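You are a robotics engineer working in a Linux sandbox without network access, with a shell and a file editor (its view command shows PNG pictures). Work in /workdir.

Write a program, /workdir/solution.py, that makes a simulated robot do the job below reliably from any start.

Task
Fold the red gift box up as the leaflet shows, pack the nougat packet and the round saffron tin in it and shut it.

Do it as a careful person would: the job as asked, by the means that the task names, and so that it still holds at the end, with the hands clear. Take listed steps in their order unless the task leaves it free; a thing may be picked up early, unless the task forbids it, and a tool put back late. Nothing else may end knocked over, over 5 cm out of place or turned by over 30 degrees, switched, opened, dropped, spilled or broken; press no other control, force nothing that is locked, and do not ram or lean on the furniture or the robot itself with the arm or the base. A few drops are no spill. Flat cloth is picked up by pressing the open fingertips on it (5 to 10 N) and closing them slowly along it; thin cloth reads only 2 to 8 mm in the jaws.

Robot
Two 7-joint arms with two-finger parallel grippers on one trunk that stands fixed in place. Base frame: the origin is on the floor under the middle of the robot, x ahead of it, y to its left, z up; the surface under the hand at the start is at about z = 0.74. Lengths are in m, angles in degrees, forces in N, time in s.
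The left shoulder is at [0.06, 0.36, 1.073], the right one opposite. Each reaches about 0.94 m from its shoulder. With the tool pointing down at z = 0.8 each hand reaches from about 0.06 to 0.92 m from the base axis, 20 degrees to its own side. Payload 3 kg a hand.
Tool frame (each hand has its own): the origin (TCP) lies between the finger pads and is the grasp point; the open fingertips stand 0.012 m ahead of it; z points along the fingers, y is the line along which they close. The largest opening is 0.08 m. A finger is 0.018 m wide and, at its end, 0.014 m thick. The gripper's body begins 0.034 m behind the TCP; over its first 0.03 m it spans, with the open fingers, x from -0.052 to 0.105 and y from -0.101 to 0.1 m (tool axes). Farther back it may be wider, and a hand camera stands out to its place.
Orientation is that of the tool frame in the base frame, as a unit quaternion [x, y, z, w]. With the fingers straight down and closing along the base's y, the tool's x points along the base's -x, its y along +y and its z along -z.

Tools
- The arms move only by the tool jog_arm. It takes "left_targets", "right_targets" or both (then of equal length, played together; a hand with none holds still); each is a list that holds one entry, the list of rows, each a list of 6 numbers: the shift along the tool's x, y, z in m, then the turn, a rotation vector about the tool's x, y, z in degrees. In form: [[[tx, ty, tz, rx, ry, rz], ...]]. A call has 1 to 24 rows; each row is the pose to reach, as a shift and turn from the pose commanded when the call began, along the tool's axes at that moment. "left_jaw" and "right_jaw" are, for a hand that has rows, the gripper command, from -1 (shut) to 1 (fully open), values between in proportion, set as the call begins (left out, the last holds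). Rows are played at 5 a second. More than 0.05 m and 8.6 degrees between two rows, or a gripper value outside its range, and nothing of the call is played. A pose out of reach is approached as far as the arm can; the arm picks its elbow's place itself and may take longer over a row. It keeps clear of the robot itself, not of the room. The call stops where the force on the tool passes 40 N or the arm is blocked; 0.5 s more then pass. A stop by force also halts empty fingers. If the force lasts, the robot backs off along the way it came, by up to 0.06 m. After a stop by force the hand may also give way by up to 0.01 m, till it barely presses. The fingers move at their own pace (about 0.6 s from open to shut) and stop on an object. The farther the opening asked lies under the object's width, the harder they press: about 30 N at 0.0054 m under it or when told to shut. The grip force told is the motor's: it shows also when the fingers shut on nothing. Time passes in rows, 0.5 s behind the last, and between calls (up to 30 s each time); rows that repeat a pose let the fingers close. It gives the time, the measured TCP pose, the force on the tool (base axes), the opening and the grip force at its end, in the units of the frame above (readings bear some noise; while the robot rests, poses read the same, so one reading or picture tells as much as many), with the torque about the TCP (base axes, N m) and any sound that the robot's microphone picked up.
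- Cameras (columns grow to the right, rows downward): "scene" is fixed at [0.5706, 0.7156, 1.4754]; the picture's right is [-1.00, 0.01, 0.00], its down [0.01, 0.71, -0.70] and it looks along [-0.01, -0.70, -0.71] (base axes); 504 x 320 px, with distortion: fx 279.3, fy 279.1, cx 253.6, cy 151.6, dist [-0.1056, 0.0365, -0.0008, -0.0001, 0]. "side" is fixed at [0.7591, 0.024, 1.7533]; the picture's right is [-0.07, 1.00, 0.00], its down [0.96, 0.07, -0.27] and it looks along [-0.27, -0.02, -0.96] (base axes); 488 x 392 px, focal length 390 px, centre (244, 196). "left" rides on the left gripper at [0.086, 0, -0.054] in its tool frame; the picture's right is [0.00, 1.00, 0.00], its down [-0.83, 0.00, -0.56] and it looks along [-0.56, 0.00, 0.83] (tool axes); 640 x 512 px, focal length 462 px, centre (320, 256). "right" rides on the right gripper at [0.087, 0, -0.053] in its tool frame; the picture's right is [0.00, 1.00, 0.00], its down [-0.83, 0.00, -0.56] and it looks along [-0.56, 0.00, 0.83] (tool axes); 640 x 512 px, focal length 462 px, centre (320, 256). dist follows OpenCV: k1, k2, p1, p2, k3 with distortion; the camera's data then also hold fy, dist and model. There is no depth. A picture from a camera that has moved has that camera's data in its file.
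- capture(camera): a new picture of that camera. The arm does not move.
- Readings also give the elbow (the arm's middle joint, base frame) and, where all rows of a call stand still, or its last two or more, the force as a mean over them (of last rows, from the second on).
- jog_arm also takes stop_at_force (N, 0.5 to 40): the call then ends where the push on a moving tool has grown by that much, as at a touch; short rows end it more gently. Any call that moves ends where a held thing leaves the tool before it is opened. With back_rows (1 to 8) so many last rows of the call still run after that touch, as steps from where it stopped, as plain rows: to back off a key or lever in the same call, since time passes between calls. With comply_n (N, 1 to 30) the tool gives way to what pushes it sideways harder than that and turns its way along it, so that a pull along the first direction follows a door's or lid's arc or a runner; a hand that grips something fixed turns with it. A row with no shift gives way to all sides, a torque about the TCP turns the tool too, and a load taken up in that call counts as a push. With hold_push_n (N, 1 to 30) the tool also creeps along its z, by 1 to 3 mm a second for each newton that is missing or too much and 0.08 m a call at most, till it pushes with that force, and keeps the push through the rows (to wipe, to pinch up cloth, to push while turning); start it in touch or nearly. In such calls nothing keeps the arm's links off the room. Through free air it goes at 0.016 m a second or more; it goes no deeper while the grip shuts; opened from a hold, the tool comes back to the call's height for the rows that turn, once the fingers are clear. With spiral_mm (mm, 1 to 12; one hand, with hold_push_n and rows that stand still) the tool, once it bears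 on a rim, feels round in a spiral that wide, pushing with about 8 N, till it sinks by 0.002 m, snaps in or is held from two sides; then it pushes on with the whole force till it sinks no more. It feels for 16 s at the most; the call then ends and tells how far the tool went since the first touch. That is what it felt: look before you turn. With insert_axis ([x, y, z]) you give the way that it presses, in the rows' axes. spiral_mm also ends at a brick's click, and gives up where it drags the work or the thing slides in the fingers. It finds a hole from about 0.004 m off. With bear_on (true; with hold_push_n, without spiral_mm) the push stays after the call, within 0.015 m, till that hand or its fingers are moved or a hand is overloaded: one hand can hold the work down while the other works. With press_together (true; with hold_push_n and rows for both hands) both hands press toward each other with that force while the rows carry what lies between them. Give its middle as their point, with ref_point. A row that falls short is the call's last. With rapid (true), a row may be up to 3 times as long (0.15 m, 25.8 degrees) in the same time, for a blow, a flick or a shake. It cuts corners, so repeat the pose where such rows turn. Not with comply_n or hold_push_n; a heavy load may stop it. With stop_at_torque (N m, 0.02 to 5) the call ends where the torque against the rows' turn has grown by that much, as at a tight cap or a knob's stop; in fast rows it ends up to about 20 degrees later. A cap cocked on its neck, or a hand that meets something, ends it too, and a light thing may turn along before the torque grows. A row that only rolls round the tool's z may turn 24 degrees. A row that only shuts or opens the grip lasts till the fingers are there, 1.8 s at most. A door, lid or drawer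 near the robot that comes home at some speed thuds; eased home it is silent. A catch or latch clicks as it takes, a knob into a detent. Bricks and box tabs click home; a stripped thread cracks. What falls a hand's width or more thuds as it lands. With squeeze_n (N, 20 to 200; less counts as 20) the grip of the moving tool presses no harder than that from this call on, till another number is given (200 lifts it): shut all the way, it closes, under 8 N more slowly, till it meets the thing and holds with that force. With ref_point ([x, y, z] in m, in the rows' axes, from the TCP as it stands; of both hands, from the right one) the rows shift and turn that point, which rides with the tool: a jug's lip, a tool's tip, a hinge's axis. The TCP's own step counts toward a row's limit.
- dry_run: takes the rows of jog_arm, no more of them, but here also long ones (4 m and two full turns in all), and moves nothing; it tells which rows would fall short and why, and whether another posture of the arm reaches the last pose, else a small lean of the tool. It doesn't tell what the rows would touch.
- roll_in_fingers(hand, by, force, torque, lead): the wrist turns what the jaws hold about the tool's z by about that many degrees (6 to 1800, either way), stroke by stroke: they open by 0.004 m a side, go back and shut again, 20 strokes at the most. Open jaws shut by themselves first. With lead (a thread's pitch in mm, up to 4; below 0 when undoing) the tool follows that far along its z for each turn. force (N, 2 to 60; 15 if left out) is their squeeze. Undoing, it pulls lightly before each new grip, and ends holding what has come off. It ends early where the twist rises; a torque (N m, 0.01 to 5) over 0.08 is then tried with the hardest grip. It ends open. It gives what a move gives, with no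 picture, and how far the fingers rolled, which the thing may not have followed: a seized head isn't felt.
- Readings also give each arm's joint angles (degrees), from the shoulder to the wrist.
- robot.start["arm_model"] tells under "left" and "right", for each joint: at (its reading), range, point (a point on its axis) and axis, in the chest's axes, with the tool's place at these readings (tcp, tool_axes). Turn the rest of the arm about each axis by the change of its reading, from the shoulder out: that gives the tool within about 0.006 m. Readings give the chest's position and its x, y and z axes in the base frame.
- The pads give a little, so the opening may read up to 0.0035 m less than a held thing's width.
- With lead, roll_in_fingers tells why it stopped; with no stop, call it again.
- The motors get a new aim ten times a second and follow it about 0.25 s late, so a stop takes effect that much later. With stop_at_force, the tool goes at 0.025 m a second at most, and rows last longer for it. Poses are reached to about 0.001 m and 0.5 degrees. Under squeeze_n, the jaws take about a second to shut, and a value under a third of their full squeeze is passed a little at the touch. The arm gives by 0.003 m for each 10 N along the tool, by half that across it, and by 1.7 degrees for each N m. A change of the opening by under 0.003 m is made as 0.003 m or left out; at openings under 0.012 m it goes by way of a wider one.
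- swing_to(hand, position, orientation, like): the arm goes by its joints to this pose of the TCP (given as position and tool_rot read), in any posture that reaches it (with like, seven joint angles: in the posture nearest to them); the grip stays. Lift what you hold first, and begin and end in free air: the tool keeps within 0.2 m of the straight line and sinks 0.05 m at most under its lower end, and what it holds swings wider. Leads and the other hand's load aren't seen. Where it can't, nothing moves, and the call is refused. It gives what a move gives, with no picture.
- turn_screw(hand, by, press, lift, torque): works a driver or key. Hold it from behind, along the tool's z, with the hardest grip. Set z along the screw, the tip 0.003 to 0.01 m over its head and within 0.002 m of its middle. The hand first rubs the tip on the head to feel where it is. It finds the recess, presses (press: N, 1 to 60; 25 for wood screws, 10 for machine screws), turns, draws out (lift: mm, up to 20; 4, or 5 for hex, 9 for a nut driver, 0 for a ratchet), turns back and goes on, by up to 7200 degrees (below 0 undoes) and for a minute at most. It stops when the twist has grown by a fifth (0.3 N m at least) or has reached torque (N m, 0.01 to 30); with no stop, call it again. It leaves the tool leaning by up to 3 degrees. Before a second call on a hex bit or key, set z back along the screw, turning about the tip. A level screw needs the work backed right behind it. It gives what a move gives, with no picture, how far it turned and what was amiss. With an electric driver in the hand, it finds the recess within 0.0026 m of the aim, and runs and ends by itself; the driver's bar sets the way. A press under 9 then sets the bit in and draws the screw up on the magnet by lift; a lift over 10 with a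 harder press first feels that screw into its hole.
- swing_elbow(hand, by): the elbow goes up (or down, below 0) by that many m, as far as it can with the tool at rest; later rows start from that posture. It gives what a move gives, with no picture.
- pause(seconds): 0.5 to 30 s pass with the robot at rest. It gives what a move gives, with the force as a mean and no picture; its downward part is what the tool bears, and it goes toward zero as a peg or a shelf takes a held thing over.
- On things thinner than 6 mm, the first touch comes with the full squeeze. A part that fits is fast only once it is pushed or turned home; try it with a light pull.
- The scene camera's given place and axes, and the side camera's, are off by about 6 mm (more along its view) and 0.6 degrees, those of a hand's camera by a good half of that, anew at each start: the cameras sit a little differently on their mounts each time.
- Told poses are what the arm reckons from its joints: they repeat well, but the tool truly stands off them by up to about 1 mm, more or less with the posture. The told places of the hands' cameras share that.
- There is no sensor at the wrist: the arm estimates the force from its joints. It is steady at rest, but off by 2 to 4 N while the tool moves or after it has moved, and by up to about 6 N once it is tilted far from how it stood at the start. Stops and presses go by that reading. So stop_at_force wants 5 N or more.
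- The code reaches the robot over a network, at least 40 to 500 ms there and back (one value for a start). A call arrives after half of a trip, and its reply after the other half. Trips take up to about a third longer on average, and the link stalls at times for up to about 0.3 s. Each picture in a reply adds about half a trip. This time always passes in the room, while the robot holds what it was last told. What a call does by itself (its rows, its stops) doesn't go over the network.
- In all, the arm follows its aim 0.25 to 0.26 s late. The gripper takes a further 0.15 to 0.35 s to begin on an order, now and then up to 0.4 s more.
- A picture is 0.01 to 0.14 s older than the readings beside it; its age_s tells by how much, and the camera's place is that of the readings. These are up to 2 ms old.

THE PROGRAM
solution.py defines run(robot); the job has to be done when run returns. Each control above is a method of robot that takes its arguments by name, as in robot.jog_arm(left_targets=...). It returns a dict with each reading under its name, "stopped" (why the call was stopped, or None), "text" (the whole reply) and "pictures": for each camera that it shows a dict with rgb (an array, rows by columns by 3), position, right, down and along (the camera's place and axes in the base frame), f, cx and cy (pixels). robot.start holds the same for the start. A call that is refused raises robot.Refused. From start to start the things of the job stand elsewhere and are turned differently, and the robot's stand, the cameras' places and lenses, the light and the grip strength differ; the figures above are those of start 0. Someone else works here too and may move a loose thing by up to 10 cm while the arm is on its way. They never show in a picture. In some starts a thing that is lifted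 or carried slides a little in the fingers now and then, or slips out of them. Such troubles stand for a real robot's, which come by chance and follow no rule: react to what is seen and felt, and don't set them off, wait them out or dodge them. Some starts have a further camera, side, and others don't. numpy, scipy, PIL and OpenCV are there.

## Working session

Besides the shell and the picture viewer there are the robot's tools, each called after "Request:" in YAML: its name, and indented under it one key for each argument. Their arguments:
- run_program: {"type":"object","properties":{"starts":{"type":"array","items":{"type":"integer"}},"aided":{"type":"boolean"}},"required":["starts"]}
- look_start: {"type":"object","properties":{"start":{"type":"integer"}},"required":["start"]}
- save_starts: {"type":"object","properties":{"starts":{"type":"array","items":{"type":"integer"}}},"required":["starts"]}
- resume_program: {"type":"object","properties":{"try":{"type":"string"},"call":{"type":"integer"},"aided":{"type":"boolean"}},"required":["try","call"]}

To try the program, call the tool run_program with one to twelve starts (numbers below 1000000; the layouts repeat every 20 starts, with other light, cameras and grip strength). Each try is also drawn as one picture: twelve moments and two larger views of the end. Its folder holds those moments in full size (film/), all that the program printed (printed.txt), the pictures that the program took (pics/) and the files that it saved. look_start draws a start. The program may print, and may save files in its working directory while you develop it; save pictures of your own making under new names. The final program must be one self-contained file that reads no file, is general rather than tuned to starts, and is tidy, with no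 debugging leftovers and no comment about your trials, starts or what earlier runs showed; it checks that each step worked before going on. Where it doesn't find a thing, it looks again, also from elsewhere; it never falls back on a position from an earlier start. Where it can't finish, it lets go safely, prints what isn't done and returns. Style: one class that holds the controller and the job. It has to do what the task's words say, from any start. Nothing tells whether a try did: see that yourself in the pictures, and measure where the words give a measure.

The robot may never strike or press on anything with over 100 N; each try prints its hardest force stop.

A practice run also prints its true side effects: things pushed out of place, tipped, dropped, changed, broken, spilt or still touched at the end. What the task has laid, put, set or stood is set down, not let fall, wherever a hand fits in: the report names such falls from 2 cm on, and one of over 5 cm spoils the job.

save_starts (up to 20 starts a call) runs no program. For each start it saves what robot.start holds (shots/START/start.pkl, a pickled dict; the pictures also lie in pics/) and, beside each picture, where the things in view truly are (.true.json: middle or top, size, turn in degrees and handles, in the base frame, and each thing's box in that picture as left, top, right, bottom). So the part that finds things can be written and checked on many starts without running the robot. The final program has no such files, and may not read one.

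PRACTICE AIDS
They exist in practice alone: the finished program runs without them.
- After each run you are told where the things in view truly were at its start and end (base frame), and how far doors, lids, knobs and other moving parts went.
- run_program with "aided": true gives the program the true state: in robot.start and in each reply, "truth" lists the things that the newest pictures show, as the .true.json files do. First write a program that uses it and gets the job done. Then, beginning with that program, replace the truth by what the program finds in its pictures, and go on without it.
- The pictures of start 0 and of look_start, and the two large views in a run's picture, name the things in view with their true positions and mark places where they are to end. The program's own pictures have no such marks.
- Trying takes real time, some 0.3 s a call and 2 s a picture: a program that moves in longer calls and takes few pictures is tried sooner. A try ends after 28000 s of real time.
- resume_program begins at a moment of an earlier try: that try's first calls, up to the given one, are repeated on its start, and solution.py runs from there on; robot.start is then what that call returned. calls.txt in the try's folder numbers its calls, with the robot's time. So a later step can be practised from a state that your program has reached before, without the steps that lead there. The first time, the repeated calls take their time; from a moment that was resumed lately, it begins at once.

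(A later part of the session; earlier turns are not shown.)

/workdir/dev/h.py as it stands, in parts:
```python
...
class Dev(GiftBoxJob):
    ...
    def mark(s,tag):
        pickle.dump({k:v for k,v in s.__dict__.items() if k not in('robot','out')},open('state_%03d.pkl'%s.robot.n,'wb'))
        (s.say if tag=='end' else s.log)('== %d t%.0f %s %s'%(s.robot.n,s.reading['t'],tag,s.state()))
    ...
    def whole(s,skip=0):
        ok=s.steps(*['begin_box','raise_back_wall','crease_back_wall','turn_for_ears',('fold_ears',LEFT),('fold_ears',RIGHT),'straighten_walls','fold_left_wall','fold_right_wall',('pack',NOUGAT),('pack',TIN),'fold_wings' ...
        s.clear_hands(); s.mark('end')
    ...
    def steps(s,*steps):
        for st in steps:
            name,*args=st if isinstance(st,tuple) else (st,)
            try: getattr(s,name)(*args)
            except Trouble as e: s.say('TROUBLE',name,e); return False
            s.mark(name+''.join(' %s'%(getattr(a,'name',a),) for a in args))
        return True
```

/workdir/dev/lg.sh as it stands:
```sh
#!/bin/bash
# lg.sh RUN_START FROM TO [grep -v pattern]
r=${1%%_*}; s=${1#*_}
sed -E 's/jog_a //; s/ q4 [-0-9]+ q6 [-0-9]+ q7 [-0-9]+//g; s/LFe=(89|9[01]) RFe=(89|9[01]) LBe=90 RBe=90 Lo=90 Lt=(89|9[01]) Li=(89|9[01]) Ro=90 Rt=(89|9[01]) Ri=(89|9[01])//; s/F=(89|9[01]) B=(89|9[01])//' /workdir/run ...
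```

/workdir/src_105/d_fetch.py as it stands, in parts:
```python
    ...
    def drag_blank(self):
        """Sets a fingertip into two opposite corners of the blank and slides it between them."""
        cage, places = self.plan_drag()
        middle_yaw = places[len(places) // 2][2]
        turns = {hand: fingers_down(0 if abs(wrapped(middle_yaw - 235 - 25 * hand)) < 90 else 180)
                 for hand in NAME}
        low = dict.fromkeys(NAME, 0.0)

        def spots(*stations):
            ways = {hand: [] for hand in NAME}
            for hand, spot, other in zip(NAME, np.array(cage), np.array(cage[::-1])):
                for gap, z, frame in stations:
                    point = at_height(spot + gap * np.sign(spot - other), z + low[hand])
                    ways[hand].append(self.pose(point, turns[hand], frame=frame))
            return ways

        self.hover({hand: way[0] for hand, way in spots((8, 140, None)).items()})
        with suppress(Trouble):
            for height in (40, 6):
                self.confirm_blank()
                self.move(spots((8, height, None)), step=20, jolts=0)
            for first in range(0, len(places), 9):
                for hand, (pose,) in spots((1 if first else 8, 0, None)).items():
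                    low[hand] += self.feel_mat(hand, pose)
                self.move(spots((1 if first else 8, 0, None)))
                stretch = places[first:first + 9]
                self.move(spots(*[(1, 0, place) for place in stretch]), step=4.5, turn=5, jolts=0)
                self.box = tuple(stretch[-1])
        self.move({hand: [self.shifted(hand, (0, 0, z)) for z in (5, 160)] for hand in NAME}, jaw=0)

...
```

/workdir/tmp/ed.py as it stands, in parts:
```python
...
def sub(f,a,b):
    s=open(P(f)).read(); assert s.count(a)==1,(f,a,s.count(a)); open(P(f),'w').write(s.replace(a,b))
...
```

```bash
cd /workdir; W=230 dev/lg.sh 101_102 24 160 "pause|captu|hover|look|survey|locate"; cat > solution.py <<'E'
import sys; sys.path.insert(0,"/workdir")
from dev.h import *
def run(robot):
    d=Dev(robot)
    d.steps('fetch_blank')
    d.mark('end')
E
```

```text
#25 drag_blank:581 l p[93 250 52] F[0 0 0] w0 r p[-155 -82 52] F[3 -1 0] w0 [+1 +1 +1]
#29 drag_blank:581 l p[93 250 18] F[-1 1 0] w0 r p[-155 -81 18] F[1 0 0] w0
#30 feel_mat:311 l p[93 249 12] F[-1 1 5] w0
#31 feel_mat:311 r p[-155 -81 12] F[2 -2 3] w0
#32 drag_blank:585 l p[93 249 12] F[0 1 0] w0 r p[-155 -81 12] F[2 -1 2] w0
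#33 drag_blank:587 l p[91 242 12] F[-1 1 -1] w0 r p[-149 -69 12] F[3 0 -1] w0 >> stopped in row 6 (left hand): the force on the tool passed its limit at 40 N (the readings are from after the stop); the commanded pose is now the me
#34 drag_blank:589 l p[92 242 172] F[0 -1 -1] w0 r p[-149 -69 173] F[2 1 -3] w0
#59 drag_blank:581 l p[93 249 52] F[-1 1 1] w0 r p[-155 -80 52] F[3 -2 2] w0 [+0 +0 +0]
#63 drag_blank:581 l p[93 250 18] F[0 -1 1] w0 r p[-154 -81 18] F[2 1 2] w0 [-0 +0 +0]
#64 feel_mat:311 l p[93 250 12] F[-2 0 6] w0
#65 feel_mat:311 r p[-155 -81 12] F[2 -1 2] w0
#66 drag_blank:585 l p[93 250 12] F[0 -1 0] w0 r p[-155 -81 12] F[2 -1 0] w0
#67 drag_blank:587 l p[163 212 13] F[-3 1 -1] w0 r p[-168 -1 13] F[2 -1 0] w0 [-6 +23 -17]
#68 drag_blank:587 l p[173 204 13] F[0 2 0] w0 r p[-170 10 12] F[1 -1 0] w0 [-7 +26 -20]
#69 feel_mat:311 l p[86 243 13] F[-2 1 2] w0 [-6 +6 +4]
#70 feel_mat:311 r p[-148 -74 12] F[2 -1 1] w0
#71 drag_blank:585 l p[86 243 13] F[-2 0 0] w0 r p[-148 -74 12] F[2 -1 0] w0
#72 drag_blank:587 l p[97 240 13] F[-2 1 -1] w0 r p[-153 -65 12] F[2 0 0] w0 [-8 +8 +1]
#73 drag_blank:589 l p[85 243 172] F[0 0 -1] w0 r p[-148 -74 173] F[2 1 0] w0 [-7 +6 +4]
#98 drag_blank:581 l p[-93 250 52] F[1 0 0] w0 r p[155 -80 52] F[0 1 2] w0
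#102 drag_blank:581 l p[-93 250 18] F[0 0 0] w0 r p[154 -79 19] F[2 1 0] w0
#103 feel_mat:311 l p[-93 250 12] F[-2 -1 6] w0
#104 feel_mat:311 r p[154 -80 12] F[1 2 2] w0
#105 drag_blank:585 l p[-93 250 12] F[-1 -1 -1] w0 r p[154 -80 12] F[1 2 1] w0
#106 drag_blank:587 l p[-2 266 13] F[-1 0 -1] w0 r p[109 -112 12] F[1 0 0] w0 [-5 +3 -19]
#107 drag_blank:587 l p[10 266 12] F[-1 -2 0] w0 r p[102 -116 12] F[4 2 2] w0 [-6 +4 -22]
#108 feel_mat:311 l p[-86 243 12] F[-1 -2 3] w0 [+1 -4 +1]
#109 feel_mat:311 r p[147 -73 12] F[3 3 4] w0
#110 drag_blank:585 l p[-86 243 12] F[0 -2 0] w0 r p[147 -73 12] F[3 3 2] w0
#111 drag_blank:587 l p[-41 258 12] F[0 -1 0] w0 r p[126 -98 12] F[2 0 1] w0 >> stopped in row 14 (left hand): the force on the tool passed its limit at 40 N (the readings are from after the stop); the commanded pose is now the me
#112 drag_blank:589 l p[-42 258 172] F[1 -1 -1] w0 r p[127 -97 173] F[2 2 1] w0
#137 drag_blank:581 l p[-93 250 52] F[-1 -2 0] w0 r p[154 -80 52] F[0 2 0] w0
#141 drag_blank:581 l p[-92 250 18] F[0 0 0] w0 r p[154 -81 18] F[0 3 2] w0 [-0 -0 +0]
#142 feel_mat:311 l p[-93 250 12] F[-1 -1 5] w0
#143 feel_mat:311 r p[155 -81 12] F[1 2 3] w0
#144 drag_blank:585 l p[-93 250 12] F[0 0 0] w0 r p[155 -81 12] F[1 2 2] w0
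#145 drag_blank:587 l p[-62 261 13] F[0 -2 -2] w0 r p[133 -82 12] F[2 1 0] w0 [-4 +4 -6]
#146 drag_blank:589 l p[-87 243 172] F[1 -1 -3] w0 r p[147 -73 172] F[2 2 -1] w0 [+1 -5 +1]
```

Request:
run_program:
  starts: [202,222]
  aided: true

```text
start 202: the program ran to its end; ended at 300 s after 229 calls; force stops 3, the hardest at 40 N; side effects: none; picture: runs/106_start202/film.png
truly, at the start (base frame, m): red gift box middle [0.48, 0.201, 0.741], turned 26.0 degrees; nougat packet middle [0.524, -0.049, 0.759], turned -94.0 degrees; red gift box inside top [0.478, 0.204, 0.742], turned 26.0 degrees; round saffron tin middle [0.427, -0.049, 0.758], turned -82.0 degrees; gift board middle [0.479, -0.049, 0.744], turned -90.0 degrees; red gift box right back ear middle [0.54, 0.325, 0.741], turned to 0.0 degrees (shut 90.0, open 0.0); red gift box right outer wall middle [0.585, 0.251, 0.741], turned to -0.0 degrees (shut 90.0, open 0.0); red gift box right wall top middle [0.615, 0.266, 0.741], turned to 0.0 degrees (shut 90.0, open 0.0); red gift box left front ear middle [0.419, 0.077, 0.741], turned to -0.0 degrees (shut 90.0, open 0.0); red gift box right inner wall middle [0.645, 0.28, 0.741], turned to 0.0 degrees (shut 90.0, open 0.0); red gift box right lid wing middle [0.495, 0.401, 0.741], turned to 0.0 degrees (shut 90.0, open 0.0); red gift box back wall middle [0.442, 0.279, 0.741], turned to -0.0 degrees (shut 90.0, open 0.0); red gift box front wall middle [0.517, 0.123, 0.741], turned to 0.0 degrees (shut 90.0, open 0.0); red gift box right front ear middle [0.614, 0.171, 0.741], turned to -0.0 degrees (shut 90.0, open 0.0); red gift box lid middle [0.405, 0.357, 0.741], turned to 0.0 degrees (shut 90.0, open 0.0);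 red gift box left outer wall middle [0.374, 0.15, 0.741], turned to -0.0 degrees (shut 90.0, open 0.0)
truly, at the end (base frame, m): red gift box middle [0.45, 0.239, 0.741], turned -37.0 degrees; nougat packet middle [0.524, -0.049, 0.759], turned -94.0 degrees; red gift box inside top [0.452, 0.242, 0.742], turned -37.0 degrees; round saffron tin middle [0.427, -0.049, 0.758], turned -82.0 degrees; red gift box right front ear middle [0.485, 0.105, 0.741], turned to 0.0 degrees (shut 90.0, open 0.0); red gift box left back ear middle [0.414, 0.372, 0.741], turned to 0.0 degrees (shut 90.0, open 0.0); red gift box left lid wing middle [0.474, 0.438, 0.741], turned to 0.0 degrees (shut 90.0, open 0.0); red gift box back wall middle [0.502, 0.308, 0.741], turned to -0.0 degrees (shut 90.0, open 0.0); red gift box front wall middle [0.398, 0.169, 0.741], turned to 0.0 degrees (shut 90.0, open 0.0); red gift box lid middle [0.553, 0.377, 0.741], turned to 0.0 degrees (shut 90.0, open 0.0); red gift box right outer wall middle [0.543, 0.168, 0.741], turned to 0.1 degrees (shut 90.0, open 0.0); red gift box right wall top middle [0.57, 0.148, 0.741], turned to -0.0 degrees (shut 90.0, open 0.0); red gift box left outer wall middle [0.356, 0.309, 0.741], turned to 0.1 degrees (shut 90.0, open 0.0); red gift box left wall top middle [0.329, 0.329, 0.741], turned to 0.0 degrees (shut 90.0, open 0.0); red gift box right inner wall middle [0.596, 0.129, 0.741], turned to -0.0 degrees (shut 90.0, open 0.0); gift board middle [0.479, -0.049, 0.744], turned -90.0 degrees
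truly, parts that move: red gift box right back ear turns from 90 (shut) to 0 (open) degrees: 0 at the start, 0 to 0.1 on the way, 0.1 at the end; red gift box right outer wall turns from 90 (shut) to 0 (open) degrees: -0 at the start, -0 to 0.1 on the way, 0.1 at the end; red gift box right wall top turns from 90 (shut) to 0 (open) degrees: 0 at the start, 0 to 0 on the way, -0 at the end; red gift box left front ear turns from 90 (shut) to 0 (open) degrees: -0 at the start, -0 to -0 on the way, 0 at the end; red gift box right inner wall turns from 90 (shut) to 0 (open) degrees: 0 at the start, 0 to 0 on the way, -0 at the end; red gift box right lid wing turns from 90 (shut) to 0 (open) degrees: 0 at the start, 0 to 0.5 on the way, 0.1 at the end; red gift box back wall turns from 90 (shut) to 0 (open) degrees: -0 at the start, -0 to -0 on the way, -0 at the end; red gift box front wall turns from 90 (shut) to 0 (open) degrees: 0 at the start, 0 to 0 on the way, 0 at the end
STOP 106 ['drag_blank:587', 'fetch_blank:610'] stopped in row 18 (left hand): the force on the tool passed its limit at 40 N (the reading
STOP 140 ['drag_blank:587', 'fetch_blank:610'] stopped in row 11 (left hand): the force on the tool passed its limit at 40 N (the reading
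STOP 174 ['drag_blank:587', 'fetch_blank:610'] stopped in row 16 (left hand): the force on the tool passed its limit at 40 N (the reading
== 229 t300 end [-0 +1 -0]

start 222: the program ran to its end; ended at 256 s after 200 calls; force stops 4, the hardest at 40 N; side effects: none; picture: runs/106_start222/film.png
truly, at the start (base frame, m): red gift box middle [0.48, 0.201, 0.741], turned 26.0 degrees; nougat packet middle [0.524, -0.049, 0.759], turned -94.0 degrees; red gift box inside top [0.478, 0.204, 0.742], turned 26.0 degrees; round saffron tin middle [0.427, -0.049, 0.758], turned -82.0 degrees; gift board middle [0.479, -0.049, 0.744], turned -90.0 degrees; red gift box back wall middle [0.442, 0.279, 0.741], turned to -0.0 degrees (shut 90.0, open 0.0); red gift box right back ear middle [0.54, 0.325, 0.741], turned to 0.0 degrees (shut 90.0, open 0.0); red gift box lid middle [0.405, 0.357, 0.741], turned to 0.0 degrees (shut 90.0, open 0.0); red gift box right lid wing middle [0.495, 0.401, 0.741], turned to 0.0 degrees (shut 90.0, open 0.0); red gift box right outer wall middle [0.585, 0.251, 0.741], turned to -0.0 degrees (shut 90.0, open 0.0); red gift box right wall top middle [0.615, 0.266, 0.741], turned to 0.0 degrees (shut 90.0, open 0.0); red gift box left front ear middle [0.419, 0.077, 0.741], turned to -0.0 degrees (shut 90.0, open 0.0); red gift box left back ear middle [0.345, 0.231, 0.741], turned to 0.0 degrees (shut 90.0, open 0.0); red gift box right inner wall middle [0.645, 0.28, 0.741], turned to 0.0 degrees (shut 90.0, open 0.0); red gift box left lid wing middle [0.314, 0.314, 0.741], turned to 0.0 degrees (shut 90.0, open 0.0); red gift box tuck flap middle [0.369, 0.431, 0.741], turned to -0.0 degrees (shut 90.0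, open 0.0)
truly, at the end (base frame, m): red gift box middle [0.447, 0.236, 0.741], turned -37.0 degrees; nougat packet middle [0.524, -0.049, 0.759], turned -94.0 degrees; red gift box inside top [0.449, 0.239, 0.742], turned -37.0 degrees; round saffron tin middle [0.427, -0.049, 0.758], turned -82.0 degrees; red gift box right front ear middle [0.483, 0.103, 0.741], turned to 0.1 degrees (shut 90.0, open 0.0); red gift box left back ear middle [0.412, 0.369, 0.741], turned to 0.0 degrees (shut 90.0, open 0.0); red gift box left lid wing middle [0.471, 0.436, 0.741], turned to 0.0 degrees (shut 90.0, open 0.0); red gift box back wall middle [0.499, 0.306, 0.741], turned to -0.0 degrees (shut 90.0, open 0.0); red gift box front wall middle [0.395, 0.167, 0.741], turned to 0.0 degrees (shut 90.0, open 0.0); red gift box lid middle [0.551, 0.375, 0.741], turned to 0.0 degrees (shut 90.0, open 0.0); red gift box right outer wall middle [0.541, 0.166, 0.741], turned to 0.0 degrees (shut 90.0, open 0.0); red gift box left outer wall middle [0.353, 0.306, 0.741], turned to 0.0 degrees (shut 90.0, open 0.0); red gift box right wall top middle [0.567, 0.146, 0.741], turned to 0.0 degrees (shut 90.0, open 0.0); red gift box left wall top middle [0.327, 0.326, 0.741], turned to 0.0 degrees (shut 90.0, open 0.0); red gift box right inner wall middle [0.594, 0.127, 0.741], turned to -0.0 degrees (shut 90.0, open 0.0); gift board middle [0.479, -0.049, 0.744], turned -90.0 degrees
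truly, parts that move: red gift box back wall turns from 90 (shut) to 0 (open) degrees: -0 at the start, -0 to 0.1 on the way, -0 at the end; red gift box right back ear turns from 90 (shut) to 0 (open) degrees: 0 at the start, 0 to 0 on the way, 0 at the end; red gift box lid turns from 90 (shut) to 0 (open) degrees: 0 at the start, 0 to 0 on the way, 0 at the end; red gift box right lid wing turns from 90 (shut) to 0 (open) degrees: 0 at the start, 0 to 0.2 on the way, 0.2 at the end; red gift box right outer wall turns from 90 (shut) to 0 (open) degrees: -0 at the start, -0 to -0 on the way, 0 at the end; red gift box right wall top turns from 90 (shut) to 0 (open) degrees: 0 at the start, 0 to 0 on the way, 0 at the end; red gift box left front ear turns from 90 (shut) to 0 (open) degrees: -0 at the start, -0 to -0 on the way, 0 at the end; red gift box left back ear turns from 90 (shut) to 0 (open) degrees: 0 at the start, 0 to 0 on the way, 0 at the end
STOP 38 ['drag_blank:587', 'fetch_blank:610'] stopped in row 6 (left hand): the force on the tool passed its limit at 40 N (the readings
STOP 72 ['drag_blank:587', 'fetch_blank:610'] stopped in row 6 (left hand): the force on the tool passed its limit at 40 N (the readings
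STOP 106 ['drag_blank:587', 'fetch_blank:610'] stopped in row 8 (left hand): the force on the tool passed its limit at 40 N (the readings
STOP 140 ['drag_blank:587', 'fetch_blank:610'] stopped in row 14 (left hand): the force on the tool passed its limit at 40 N (the reading
== 200 t256 end [-0 +0 -0]
```

```bash
cd /workdir; for r in 106_start202 106_start222; do echo == $r; grep -E -A1 "drag_blank:58[57]|feel_mat" runs/$r/log.txt | grep -v "^--" | cut -c1-230 | sed 's/the force on the tool passed its limit at 40 N.*/LIMIT/'; done
```

```text
== 106_start202
#30 jog_a feel_mat:311 | l p[ 93 250  12] F[-1 -2  3] w0 q4 151 q6 6 q7 2
#31 jog_a feel_mat:311 | r p[-155  -81   12] F[-1 -2  8] w0 q4 129 q6 19 q7 36
#32 jog_a drag_blank:585 | l p[ 93 250  12] F[ 0 -1  1] w0 q4 151 q6 6 q7 2 | r p[-155  -81   12] F[ 0 -1  2] w0 q4 129 q6 19 q7 36
#33 jog_a drag_blank:587 | l p[161 213  12] F[-1 -1 -2] w0 q4 138 q6 14 q7 -9 | r p[-167   -4   13] F[-1 -1  1] w0 q4 123 q6 22 q7 59
      [-5 +22 -17] 
#34 jog_a drag_blank:587 | l p[171 206  12] F[ 0  0 -1] w0 q4 135 q6 15 q7 -11 | r p[-169    6   13] F[ 1 -1  2] w0 q4 122 q6 23 q7 62
      [-6 +24 -19] 
#35 jog_a feel_mat:311 | l p[ 86 242  12] F[-2  0  1] w0 q4 136 q6 15 q7 -11
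      [-5 +6 +4] 
#36 jog_a feel_mat:311 | r p[-147  -75   12] F[ 1 -2  4] w0 q4 122 q6 22 q7 62
#37 jog_a drag_blank:585 | l p[ 86 242  12] F[-1  0  0] w0 q4 136 q6 15 q7 -11 | r p[-148  -75   12] F[ 2 -1  2] w0 q4 122 q6 22 q7 62
#38 jog_a drag_blank:587 | l p[ 97 240  12] F[ 1  0 -2] w0 q4 134 q6 16 q7 -12 | r p[-153  -65   13] F[-1 -3  1] w0 q4 121 q6 23 q7 66
      [-8 +9 +1] 
#69 jog_a feel_mat:311 | l p[ 93 250  12] F[-1 -1  2] w0 q4 136 q6 15 q7 -12
#70 jog_a feel_mat:311 | r p[-154  -82   12] F[ 0 -1  4] w0 q4 124 q6 21 q7 59
#71 jog_a drag_blank:585 | l p[ 93 250  12] F[-1 -1  0] w0 q4 136 q6 15 q7 -12 | r p[-154  -82   12] F[ 1 -1  1] w0 q4 124 q6 22 q7 59
#72 jog_a drag_blank:587 | l p[119 230  12] F[2 1 0] w0 q4 132 q6 17 q7 -15 | r p[-159  -49   13] F[ 0 -2  1] w0 q4 118 q6 25 q7 68
      [-3 +9 -4] 
#103 jog_a feel_mat:311 | l p[-93 249  12] F[ 0 -1  7] w0 q4 164 q6 -2 q7 -32
#104 jog_a feel_mat:311 | r p[155 -81  12] F[-1 -3  4] w0 q4 68 q6 51 q7 -129
#105 jog_a drag_blank:585 | l p[-93 249  12] F[1 0 2] w0 q4 164 q6 -2 q7 -32 | r p[155 -81  12] F[ 0 -2  2] w0 q4 68 q6 51 q7 -129
#106 jog_a drag_blank:587 | l p[-33 257  12] F[1 0 0] w0 q4 154 q6 4 q7 -38 | r p[ 126 -103   12] F[ 0 -1  3] w0 q4 82 q6 43 q7 -115
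   >> stopped in row 18 (left hand): LIMIT
#137 jog_a feel_mat:311 | l p[-93 250  12] F[-1 -1  6] w0 q4 156 q6 3 q7 -42
#138 jog_a feel_mat:311 | r p[155 -81  12] F[ 0 -3  5] w0 q4 82 q6 44 q7 -117
#139 jog_a drag_blank:585 | l p[-93 250  12] F[0 0 0] w0 q4 156 q6 3 q7 -42 | r p[155 -81  12] F[ 2 -2  2] w0 q4 82 q6 44 q7 -117
#140 jog_a drag_blank:587 | l p[-63 252  12] F[1 0 0] w0 q4 151 q6 6 q7 -43 | r p[137 -87  12] F[ 1 -2  2] w0 q4 87 q6 41 q7 -111
   >> stopped in row 11 (left hand): LIMIT
#171 jog_a feel_mat:311 | l p[-93 250  12] F[2 2 1] w0 q4 152 q6 6 q7 -45
#172 jog_a feel_mat:311 | r p[154 -81  12] F[ 2 -3  4] w0 q4 87 q6 41 q7 -112
#173 jog_a drag_blank:585 | l p[-93 249  12] F[ 1  0 -1] w0 q4 152 q6 6 q7 -45 | r p[154 -81  12] F[ 3 -2  1] w0 q4 87 q6 41 q7 -112
#174 jog_a drag_blank:587 | l p[-48 257  12] F[-1 -2 -1] w0 q4 145 q6 10 q7 -49 | r p[128 -95  13] F[ 1 -2  1] w0 q4 95 q6 37 q7 -102
   >> stopped in row 16 (left hand): LIMIT
#205 jog_a feel_mat:311 | l p[-93 249  12] F[ 1 -2  2] w0 q4 146 q6 9 q7 -50
#206 jog_a feel_mat:311 | r p[155 -80  12] F[ 1 -4  4] w0 q4 95 q6 37 q7 -102
#207 jog_a drag_blank:585 | l p[-93 249  12] F[ 2 -1 -1] w0 q4 146 q6 9 q7 -50 | r p[155 -80  12] F[ 1 -2  1] w0 q4 95 q6 37 q7 -102
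#208 jog_a drag_blank:587 | l p[-41 264  12] F[ 0  0 -1] w0 q4 137 q6 15 q7 -56 | r p[120 -95  12] F[ 2  0 -1] w0 q4 102 q6 33 q7 -89
      [-7 +5 -11] 
== 106_start222
#30 jog_a feel_mat:311 | l p[ 92 249  12] F[-1  0  5] w0 q4 151 q6 6 q7 3
#31 jog_a feel_mat:311 | r p[-155  -82   12] F[ 0 -3  5] w0 q4 129 q6 19 q7 36
#32 jog_a drag_blank:585 | l p[ 92 250  12] F[ 1  0 -1] w0 q4 151 q6 7 q7 3 | r p[-155  -82   12] F[ 2 -2  0] w0 q4 129 q6 19 q7 36
#33 jog_a drag_blank:587 | l p[161 213  13] F[ 0  0 -2] w0 q4 137 q6 14 q7 -9 | r p[-168   -4   13] F[0 0 0] w0 q4 124 q6 22 q7 60
      [-5 +23 -16] 
#34 jog_a drag_blank:587 | l p[171 206  13] F[1 0 0] w0 q4 135 q6 16 q7 -10 | r p[-169    6   12] F[ 0 -3  2] w0 q4 122 q6 22 q7 62
      [-5 +25 -19] 
#35 jog_a feel_mat:311 | l p[ 87 243  12] F[0 0 2] w0 q4 135 q6 16 q7 -10
      [-4 +7 +5] 
#36 jog_a feel_mat:311 | r p[-148  -75   12] F[ 1 -3  4] w0 q4 122 q6 22 q7 62
#37 jog_a drag_blank:585 | l p[ 86 243  12] F[0 0 0] w0 q4 135 q6 16 q7 -10 | r p[-148  -75   12] F[ 1 -3  2] w0 q4 122 q6 22 q7 62
#38 jog_a drag_blank:587 | l p[103 240  14] F[1 2 1] w9 q4 132 q6 17 q7 -13 | r p[-154  -62   12] F[-1 -3  0] w0 q4 121 q6 24 q7 67
   >> stopped in row 6 (left hand): LIMIT
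#69 jog_a feel_mat:311 | l p[-94 248  12] F[-2  0  8] w0 q4 166 q6 -4 q7 -30
#70 jog_a feel_mat:311 | r p[155 -81  12] F[ 3 -1  3] w0 q4 67 q6 52 q7 -130
#71 jog_a drag_blank:585 | l p[-94 248  12] F[0 0 2] w0 q4 166 q6 -4 q7 -30 | r p[155 -81  13] F[ 3 -1  2] w0 q4 67 q6 52 q7 -130
#72 jog_a drag_blank:587 | l p[-83 243  12] F[ 0  1 -2] w0 q4 165 q6 -3 q7 -30 | r p[144 -77  14] F[ 1 -1  0] w0 q4 69 q6 51 q7 -127
   >> stopped in row 6 (left hand): LIMIT
#103 jog_a feel_mat:311 | l p[-93 250  12] F[-1 -1  6] w0 q4 164 q6 -3 q7 -45
#104 jog_a feel_mat:311 | r p[155 -81  12] F[ 0 -1  5] w0 q4 67 q6 52 q7 -129
#105 jog_a drag_blank:585 | l p[-93 250  12] F[-1  0  2] w0 q4 164 q6 -3 q7 -44 | r p[155 -81  12] F[1 0 2] w0 q4 67 q6 52 q7 -129
#106 jog_a drag_blank:587 | l p[-74 249  12] F[-1  1  0] w0 q4 162 q6 -0 q7 -45 | r p[141 -82  12] F[1 0 1] w0 q4 72 q6 50 q7 -124
   >> stopped in row 8 (left hand): LIMIT
#137 jog_a feel_mat:311 | l p[-93 250  12] F[ 1 -1  5] w0 q4 161 q6 -0 q7 -57
#138 jog_a feel_mat:311 | r p[155 -81  12] F[ 2 -2  3] w0 q4 70 q6 51 q7 -126
#139 jog_a drag_blank:585 | l p[-93 250  12] F[ 2  0 -1] w0 q4 161 q6 -0 q7 -57 | r p[155 -81  12] F[ 3 -1  0] w0 q4 70 q6 51 q7 -126
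#140 jog_a drag_blank:587 | l p[-50 257  12] F[ 0 -1  0] w0 q4 155 q6 4 q7 -57 | r p[132 -92  12] F[1 1 0] w0 q4 79 q6 46 q7 -115
   >> stopped in row 14 (left hand): LIMIT
#171 jog_a feel_mat:311 | l p[-93 250  12] F[ 0 -1  6] w0 q4 155 q6 5 q7 -65
#172 jog_a feel_mat:311 | r p[154 -81  12] F[2 1 2] w0 q4 79 q6 46 q7 -117
#173 jog_a drag_blank:585 | l p[-93 250  12] F[ 1 -1  0] w0 q4 155 q6 5 q7 -65 | r p[154 -81  12] F[2 1 0] w0 q4 79 q6 46 q7 -117
#174 jog_a drag_blank:587 | l p[ -2 267  13] F[ 0  1 -2] w0 q4 142 q6 14 q7 -70 | r p[ 104 -112   13] F[ 1 -1  2] w0 q4 97 q6 37 q7 -95
      [-8 +5 -20] 
#175 jog_a drag_blank:587 | l p[ 10 269  13] F[-1  0 -2] w0 q4 140 q6 15 q7 -71 | r p[  97 -116   12] F[ 1  0 -1] w0 q4 99 q6 36 q7 -92
      [-9 +6 -23] 
#176 jog_a feel_mat:311 | l p[-86 243  12] F[-1 -1  1] w0 q4 140 q6 15 q7 -71
      [+1 -5 +1] 
#177 jog_a feel_mat:311 | r p[148 -74  12] F[1 0 1] w0 q4 99 q6 36 q7 -92
#178 jog_a drag_blank:585 | l p[-86 243  12] F[-1 -1 -1] w0 q4 140 q6 15 q7 -71 | r p[147 -74  12] F[1 1 0] w0 q4 99 q6 36 q7 -92
#179 jog_a drag_blank:587 | l p[-66 256  12] F[-1  0 -1] w0 q4 136 q6 17 q7 -74 | r p[134 -83  13] F[ 3 -1  0] w0 q4 102 q6 34 q7 -85
      [-4 -1 -5] 
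```

```bash
cd /workdir/tmp; cat > e1.py <<'E'
from ed import *
sub('d_fetch.py',"step=4.5, turn=5, jolts=0)","step=4.5, turn=5, jolts=2)")
E
cat ed.py; python e1.py; cd ..; python dev/build.py; diff job.py runs/105_start202/solution.py; cat > solution.py <<'E'
import sys; sys.path.insert(0,"/workdir")
from dev.h import *
def run(robot): Dev(robot).whole()
E
cp solution.py tmp/harness_stub.py
```

```text
def P(f): return '/workdir/src/'+f+('' if f.endswith('.py') else '.py')
def sub(f,a,b):
    s=open(P(f)).read(); assert s.count(a)==1,(f,a,s.count(a)); open(P(f),'w').write(s.replace(a,b))
def between(f,a,b,new):
    s=open(P(f)).read(); i=s.index(a); j=s.index(b,i) if b else len(s); open(P(f),'w').write(s[:i]+new+s[j:])
587c587
<                 self.move(spots(*[(1, 0, place) for place in stretch]), step=4.5, turn=5, jolts=2)
---
>                 self.move(spots(*[(1, 0, place) for place in stretch]), step=4.5, turn=5, jolts=0)
```

Request:
run_program:
  starts: [242,208,209,210,211,212,214,215,216,217,219,233]
  aided: true

```text
start 242: the program ran to its end; ended at 841 s after 487 calls; force stops 2, the hardest at 40 N; side effects: none; picture: runs/107_start242/film.png
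truly, at the start (base frame, m): red gift box middle [0.48, 0.201, 0.741], turned 26.0 degrees; nougat packet middle [0.524, -0.05, 0.759], turned -94.0 degrees; red gift box inside top [0.478, 0.204, 0.742], turned 26.0 degrees; round saffron tin middle [0.427, -0.049, 0.758], turned -82.0 degrees; red gift box right back ear middle [0.54, 0.324, 0.741], turned to 0.0 degrees (shut 90.0, open 0.0); red gift box right inner wall middle [0.645, 0.28, 0.741], turned to 0.0 degrees (shut 90.0, open 0.0); red gift box right wall top middle [0.615, 0.266, 0.741], turned to 0.0 degrees (shut 90.0, open 0.0); red gift box right lid wing middle [0.495, 0.401, 0.741], turned to 0.0 degrees (shut 90.0, open 0.0); red gift box right outer wall middle [0.585, 0.251, 0.741], turned to -0.0 degrees (shut 90.0, open 0.0); red gift box back wall middle [0.442, 0.279, 0.741], turned to -0.0 degrees (shut 90.0, open 0.0); red gift box right front ear middle [0.614, 0.17, 0.741], turned to -0.0 degrees (shut 90.0, open 0.0); red gift box lid middle [0.405, 0.357, 0.741], turned to 0.0 degrees (shut 90.0, open 0.0); gift board middle [0.479, -0.049, 0.744], turned -90.0 degrees; red gift box left front ear middle [0.419, 0.077, 0.741], turned to -0.0 degrees (shut 90.0, open 0.0); red gift box tuck flap middle [0.369, 0.431, 0.741], turned to -0.0 degrees (shut 90.0, open 0.0); red gift box front wall middle [0.517, 0.123, 0.741], turned to 0.0 degrees (shut 90.0, open 0.0)
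truly, at the end (base frame, m): red gift box middle [0.486, 0.219, 0.741], turned -92.0 degrees; nougat packet middle [0.494, 0.246, 0.752], turned 177.0 degrees; red gift box inside top [0.49, 0.219, 0.742], turned -92.0 degrees; round saffron tin middle [0.486, 0.188, 0.751], turned -84.0 degrees; red gift box left wall top middle [0.489, 0.303, 0.803], turned to 90.5 degrees (shut 90.0, open 0.0); red gift box right wall top middle [0.482, 0.135, 0.803], turned to 89.6 degrees (shut 90.0, open 0.0); red gift box left lid wing middle [0.489, 0.296, 0.778], turned to 90.5 degrees (shut 90.0, open 0.0); red gift box lid middle [0.486, 0.219, 0.801], turned to 91.5 degrees (shut 90.0, open 0.0); red gift box left front ear middle [0.458, 0.304, 0.771], turned to 89.5 degrees (shut 90.0, open 0.0); red gift box left outer wall middle [0.489, 0.305, 0.772], turned to 89.6 degrees (shut 90.0, open 0.0); red gift box left inner wall middle [0.489, 0.3, 0.772], turned to 88.9 degrees (shut 90.0, open 0.0); red gift box right front ear middle [0.451, 0.137, 0.771], turned to 89.5 degrees (shut 90.0, open 0.0); red gift box left back ear middle [0.52, 0.301, 0.77], turned to 89.5 degrees (shut 90.0, open 0.0); red gift box right lid wing middle [0.483, 0.141, 0.778], turned to 89.1 degrees (shut 90.0, open 0.0); red gift box right outer wall middle [0.482, 0.133, 0.772], turned to 89.6 degrees (shut 90.0, open 0.0); red gift box right inner wall middle [0.482, 0.138, 0.773], turned to 89.8 degrees (shut 90.0, open 0.0)
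truly, parts that move: red gift box right back ear turns from 90 (shut) to 0 (open) degrees: 0 at the start, -23.8 to 156.1 on the way, 89.5 at the end; red gift box right inner wall turns from 90 (shut) to 0 (open) degrees: 0 at the start, 0 to 140.7 on the way, 89.8 at the end; red gift box right wall top turns from 90 (shut) to 0 (open) degrees: 0 at the start, -0.4 to 90.9 on the way, 89.6 at the end; red gift box right lid wing turns from 90 (shut) to 0 (open) degrees: 0 at the start, 0 to 163 on the way, 89.1 at the end; red gift box right outer wall turns from 90 (shut) to 0 (open) degrees: -0 at the start, -6.5 to 90.5 on the way, 89.6 at the end; red gift box back wall turns from 90 (shut) to 0 (open) degrees: -0 at the start, -0 to 150.4 on the way, 90.7 at the end; red gift box right front ear turns from 90 (shut) to 0 (open) degrees: -0 at the start, -12.7 to 160.7 on the way, 89.5 at the end; red gift box lid turns from 90 (shut) to 0 (open) degrees: 0 at the start, -21.4 to 91.5 on the way, 91.5 at the end
STOP 72 ['drag_blank:587', 'fetch_blank:610', 'begin_box:1231'] stopped in row 20 (left hand): the force on the tool passed its limit at 40 N (the reading
STOP 119 ['lift_edge:736', 'fold_front_wall:757', 'begin_box:1235'] stopped in row 10 (left hand): the force on the tool passed its limit at 40 N (the reading
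== 487 t841 end [+1 -1 +0] F=89 B=91 lid=92 tuck=88 LFe=90 RFe=90 LBe=90 RBe=90 Lo=90 Lt=90 Li=89 Ro=90 Rt=90 Ri=90 Lw=90 Rw=89 nou[-26   6  12] rou[32  0 11]

start 208: the program ran to its end; ended at 877 s after 514 calls; force stops 0; side effects: none; picture: runs/107_start208/film.png
truly, at the start (base frame, m): red gift box middle [0.465, 0.233, 0.741], turned -112.0 degrees; nougat packet middle [0.464, -0.085, 0.759], turned 62.0 degrees; red gift box inside top [0.469, 0.231, 0.742], turned -112.0 degrees; round saffron tin middle [0.552, -0.125, 0.758], turned 74.0 degrees; gift board middle [0.505, -0.103, 0.744], turned 66.0 degrees; red gift box left wall top middle [0.521, 0.372, 0.741], turned to 0.0 degrees (shut 90.0, open 0.0); red gift box left outer wall middle [0.509, 0.341, 0.741], turned to -0.0 degrees (shut 90.0, open 0.0); red gift box left inner wall middle [0.533, 0.403, 0.741], turned to 0.0 degrees (shut 90.0, open 0.0); red gift box right lid wing middle [0.589, 0.074, 0.741], turned to 0.0 degrees (shut 90.0, open 0.0); red gift box left back ear middle [0.584, 0.301, 0.741], turned to 0.0 degrees (shut 90.0, open 0.0); red gift box left front ear middle [0.426, 0.365, 0.741], turned to -0.0 degrees (shut 90.0, open 0.0); red gift box back wall middle [0.546, 0.2, 0.741], turned to -0.0 degrees (shut 90.0, open 0.0); red gift box front wall middle [0.384, 0.265, 0.741], turned to 0.0 degrees (shut 90.0, open 0.0); red gift box right back ear middle [0.504, 0.101, 0.741], turned to 0.0 degrees (shut 90.0, open 0.0); red gift box left lid wing middle [0.664, 0.261, 0.741], turned to 0.0 degrees (shut 90.0, open 0.0); red gift box tuck flap middle [0.702, 0.137, 0.741], turned to -0.0 degrees (shut 90.0, open 0.0)
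truly, at the end (base frame, m): red gift box middle [0.486, 0.214, 0.741], turned -94.0 degrees; nougat packet middle [0.493, 0.243, 0.752], turned -3.0 degrees; red gift box inside top [0.49, 0.214, 0.742], turned -94.0 degrees; round saffron tin middle [0.483, 0.187, 0.751], turned 70.0 degrees; red gift box left wall top middle [0.492, 0.297, 0.803], turned to 93.6 degrees (shut 90.0, open 0.0); red gift box right wall top middle [0.48, 0.13, 0.803], turned to 89.0 degrees (shut 90.0, open 0.0); red gift box left lid wing middle [0.491, 0.29, 0.778], turned to 93.3 degrees (shut 90.0, open 0.0); red gift box left front ear middle [0.461, 0.3, 0.771], turned to 89.5 degrees (shut 90.0, open 0.0); red gift box left outer wall middle [0.492, 0.3, 0.772], turned to 89.6 degrees (shut 90.0, open 0.0); red gift box left inner wall middle [0.492, 0.295, 0.772], turned to 85.7 degrees (shut 90.0, open 0.0); red gift box lid middle [0.486, 0.214, 0.801], turned to 91.3 degrees (shut 90.0, open 0.0); red gift box right front ear middle [0.449, 0.133, 0.771], turned to 89.5 degrees (shut 90.0, open 0.0); red gift box right lid wing middle [0.481, 0.139, 0.778], turned to 96.3 degrees (shut 90.0, open 0.0); red gift box left back ear middle [0.523, 0.295, 0.77], turned to 89.5 degrees (shut 90.0, open 0.0); red gift box right outer wall middle [0.48, 0.128, 0.772], turned to 89.6 degrees (shut 90.0, open 0.0); red gift box right inner wall middle [0.481, 0.133, 0.773], turned to 90.4 degrees (shut 90.0, open 0.0)
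truly, parts that move: red gift box left wall top turns from 90 (shut) to 0 (open) degrees: 0 at the start, -0.4 to 94.7 on the way, 93.6 at the end; red gift box left outer wall turns from 90 (shut) to 0 (open) degrees: -0 at the start, -0.7 to 90.5 on the way, 89.6 at the end; red gift box left inner wall turns from 90 (shut) to 0 (open) degrees: 0 at the start, 0 to 141.9 on the way, 85.7 at the end; red gift box right lid wing turns from 90 (shut) to 0 (open) degrees: 0 at the start, 0 to 166.9 on the way, 96.3 at the end; red gift box left back ear turns from 90 (shut) to 0 (open) degrees: 0 at the start, -23.7 to 156.3 on the way, 89.5 at the end; red gift box left front ear turns from 90 (shut) to 0 (open) degrees: -0 at the start, -22.2 to 172 on the way, 89.5 at the end; red gift box back wall turns from 90 (shut) to 0 (open) degrees: -0 at the start, -0 to 150.4 on the way, 90.9 at the end; red gift box front wall turns from 90 (shut) to 0 (open) degrees: 0 at the start, 0 to 147.2 on the way, 89.4 at the end
STOP 364 ['take_gift:1006', 'pack:1081'] stopped in row 1 (right hand): the force on the tool changed by as much as was asked; the 
Looking again: stopped in row 1 (right hand): the force on the tool changed by as much as was asked; the commanded pose now lies on the row's line, as far along as the tool got
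STOP 392 ['set_down:1061', 'make_room:1074', 'pack:1080'] stopped in row 2 (right hand): the force on the tool changed by as much as was asked; the 
== 514 t876 end [+1 -0 -0] F=89 B=91 lid=91 tuck=88 LFe=90 RFe=90 LBe=90 RBe=90 Lo=90 Lt=94 Li=86 Ro=90 Rt=89 Ri=90 Lw=93 Rw=96 nou[-28   5  12] rou[29 -2 11]

start 209: the program ran to its end; ended at 822 s after 484 calls; force stops 3, the hardest at 40 N; side effects: none; picture: runs/107_start209/film.png
truly, at the start (base frame, m): red gift box middle [0.414, 0.266, 0.741], turned -109.0 degrees; nougat packet middle [0.478, -0.16, 0.759], turned -114.0 degrees; red gift box inside top [0.418, 0.265, 0.742], turned -109.0 degrees; round saffron tin middle [0.386, -0.127, 0.758], turned -102.0 degrees; gift board middle [0.435, -0.145, 0.744], turned -110.0 degrees; red gift box back wall middle [0.497, 0.237, 0.741], turned to -0.0 degrees (shut 90.0, open 0.0); red gift box left back ear middle [0.531, 0.34, 0.741], turned to 0.0 degrees (shut 90.0, open 0.0); red gift box left outer wall middle [0.453, 0.377, 0.741], turned to -0.0 degrees (shut 90.0, open 0.0); red gift box left wall top middle [0.464, 0.408, 0.741], turned to 0.0 degrees (shut 90.0, open 0.0); red gift box front wall middle [0.333, 0.294, 0.741], turned to 0.0 degrees (shut 90.0, open 0.0); red gift box lid middle [0.578, 0.209, 0.741], turned to -0.0 degrees (shut 90.0, open 0.0); red gift box right back ear middle [0.46, 0.136, 0.741], turned to 0.0 degrees (shut 90.0, open 0.0); red gift box right lid wing middle [0.546, 0.114, 0.741], turned to 0.0 degrees (shut 90.0, open 0.0); red gift box left lid wing middle [0.612, 0.304, 0.741], turned to 0.0 degrees (shut 90.0, open 0.0); red gift box left front ear middle [0.369, 0.396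, 0.741], turned to -0.0 degrees (shut 90.0, open 0.0); red gift box right outer wall middle [0.376, 0.155, 0.741], turned to -0.0 degrees (shut 90.0, open 0.0)
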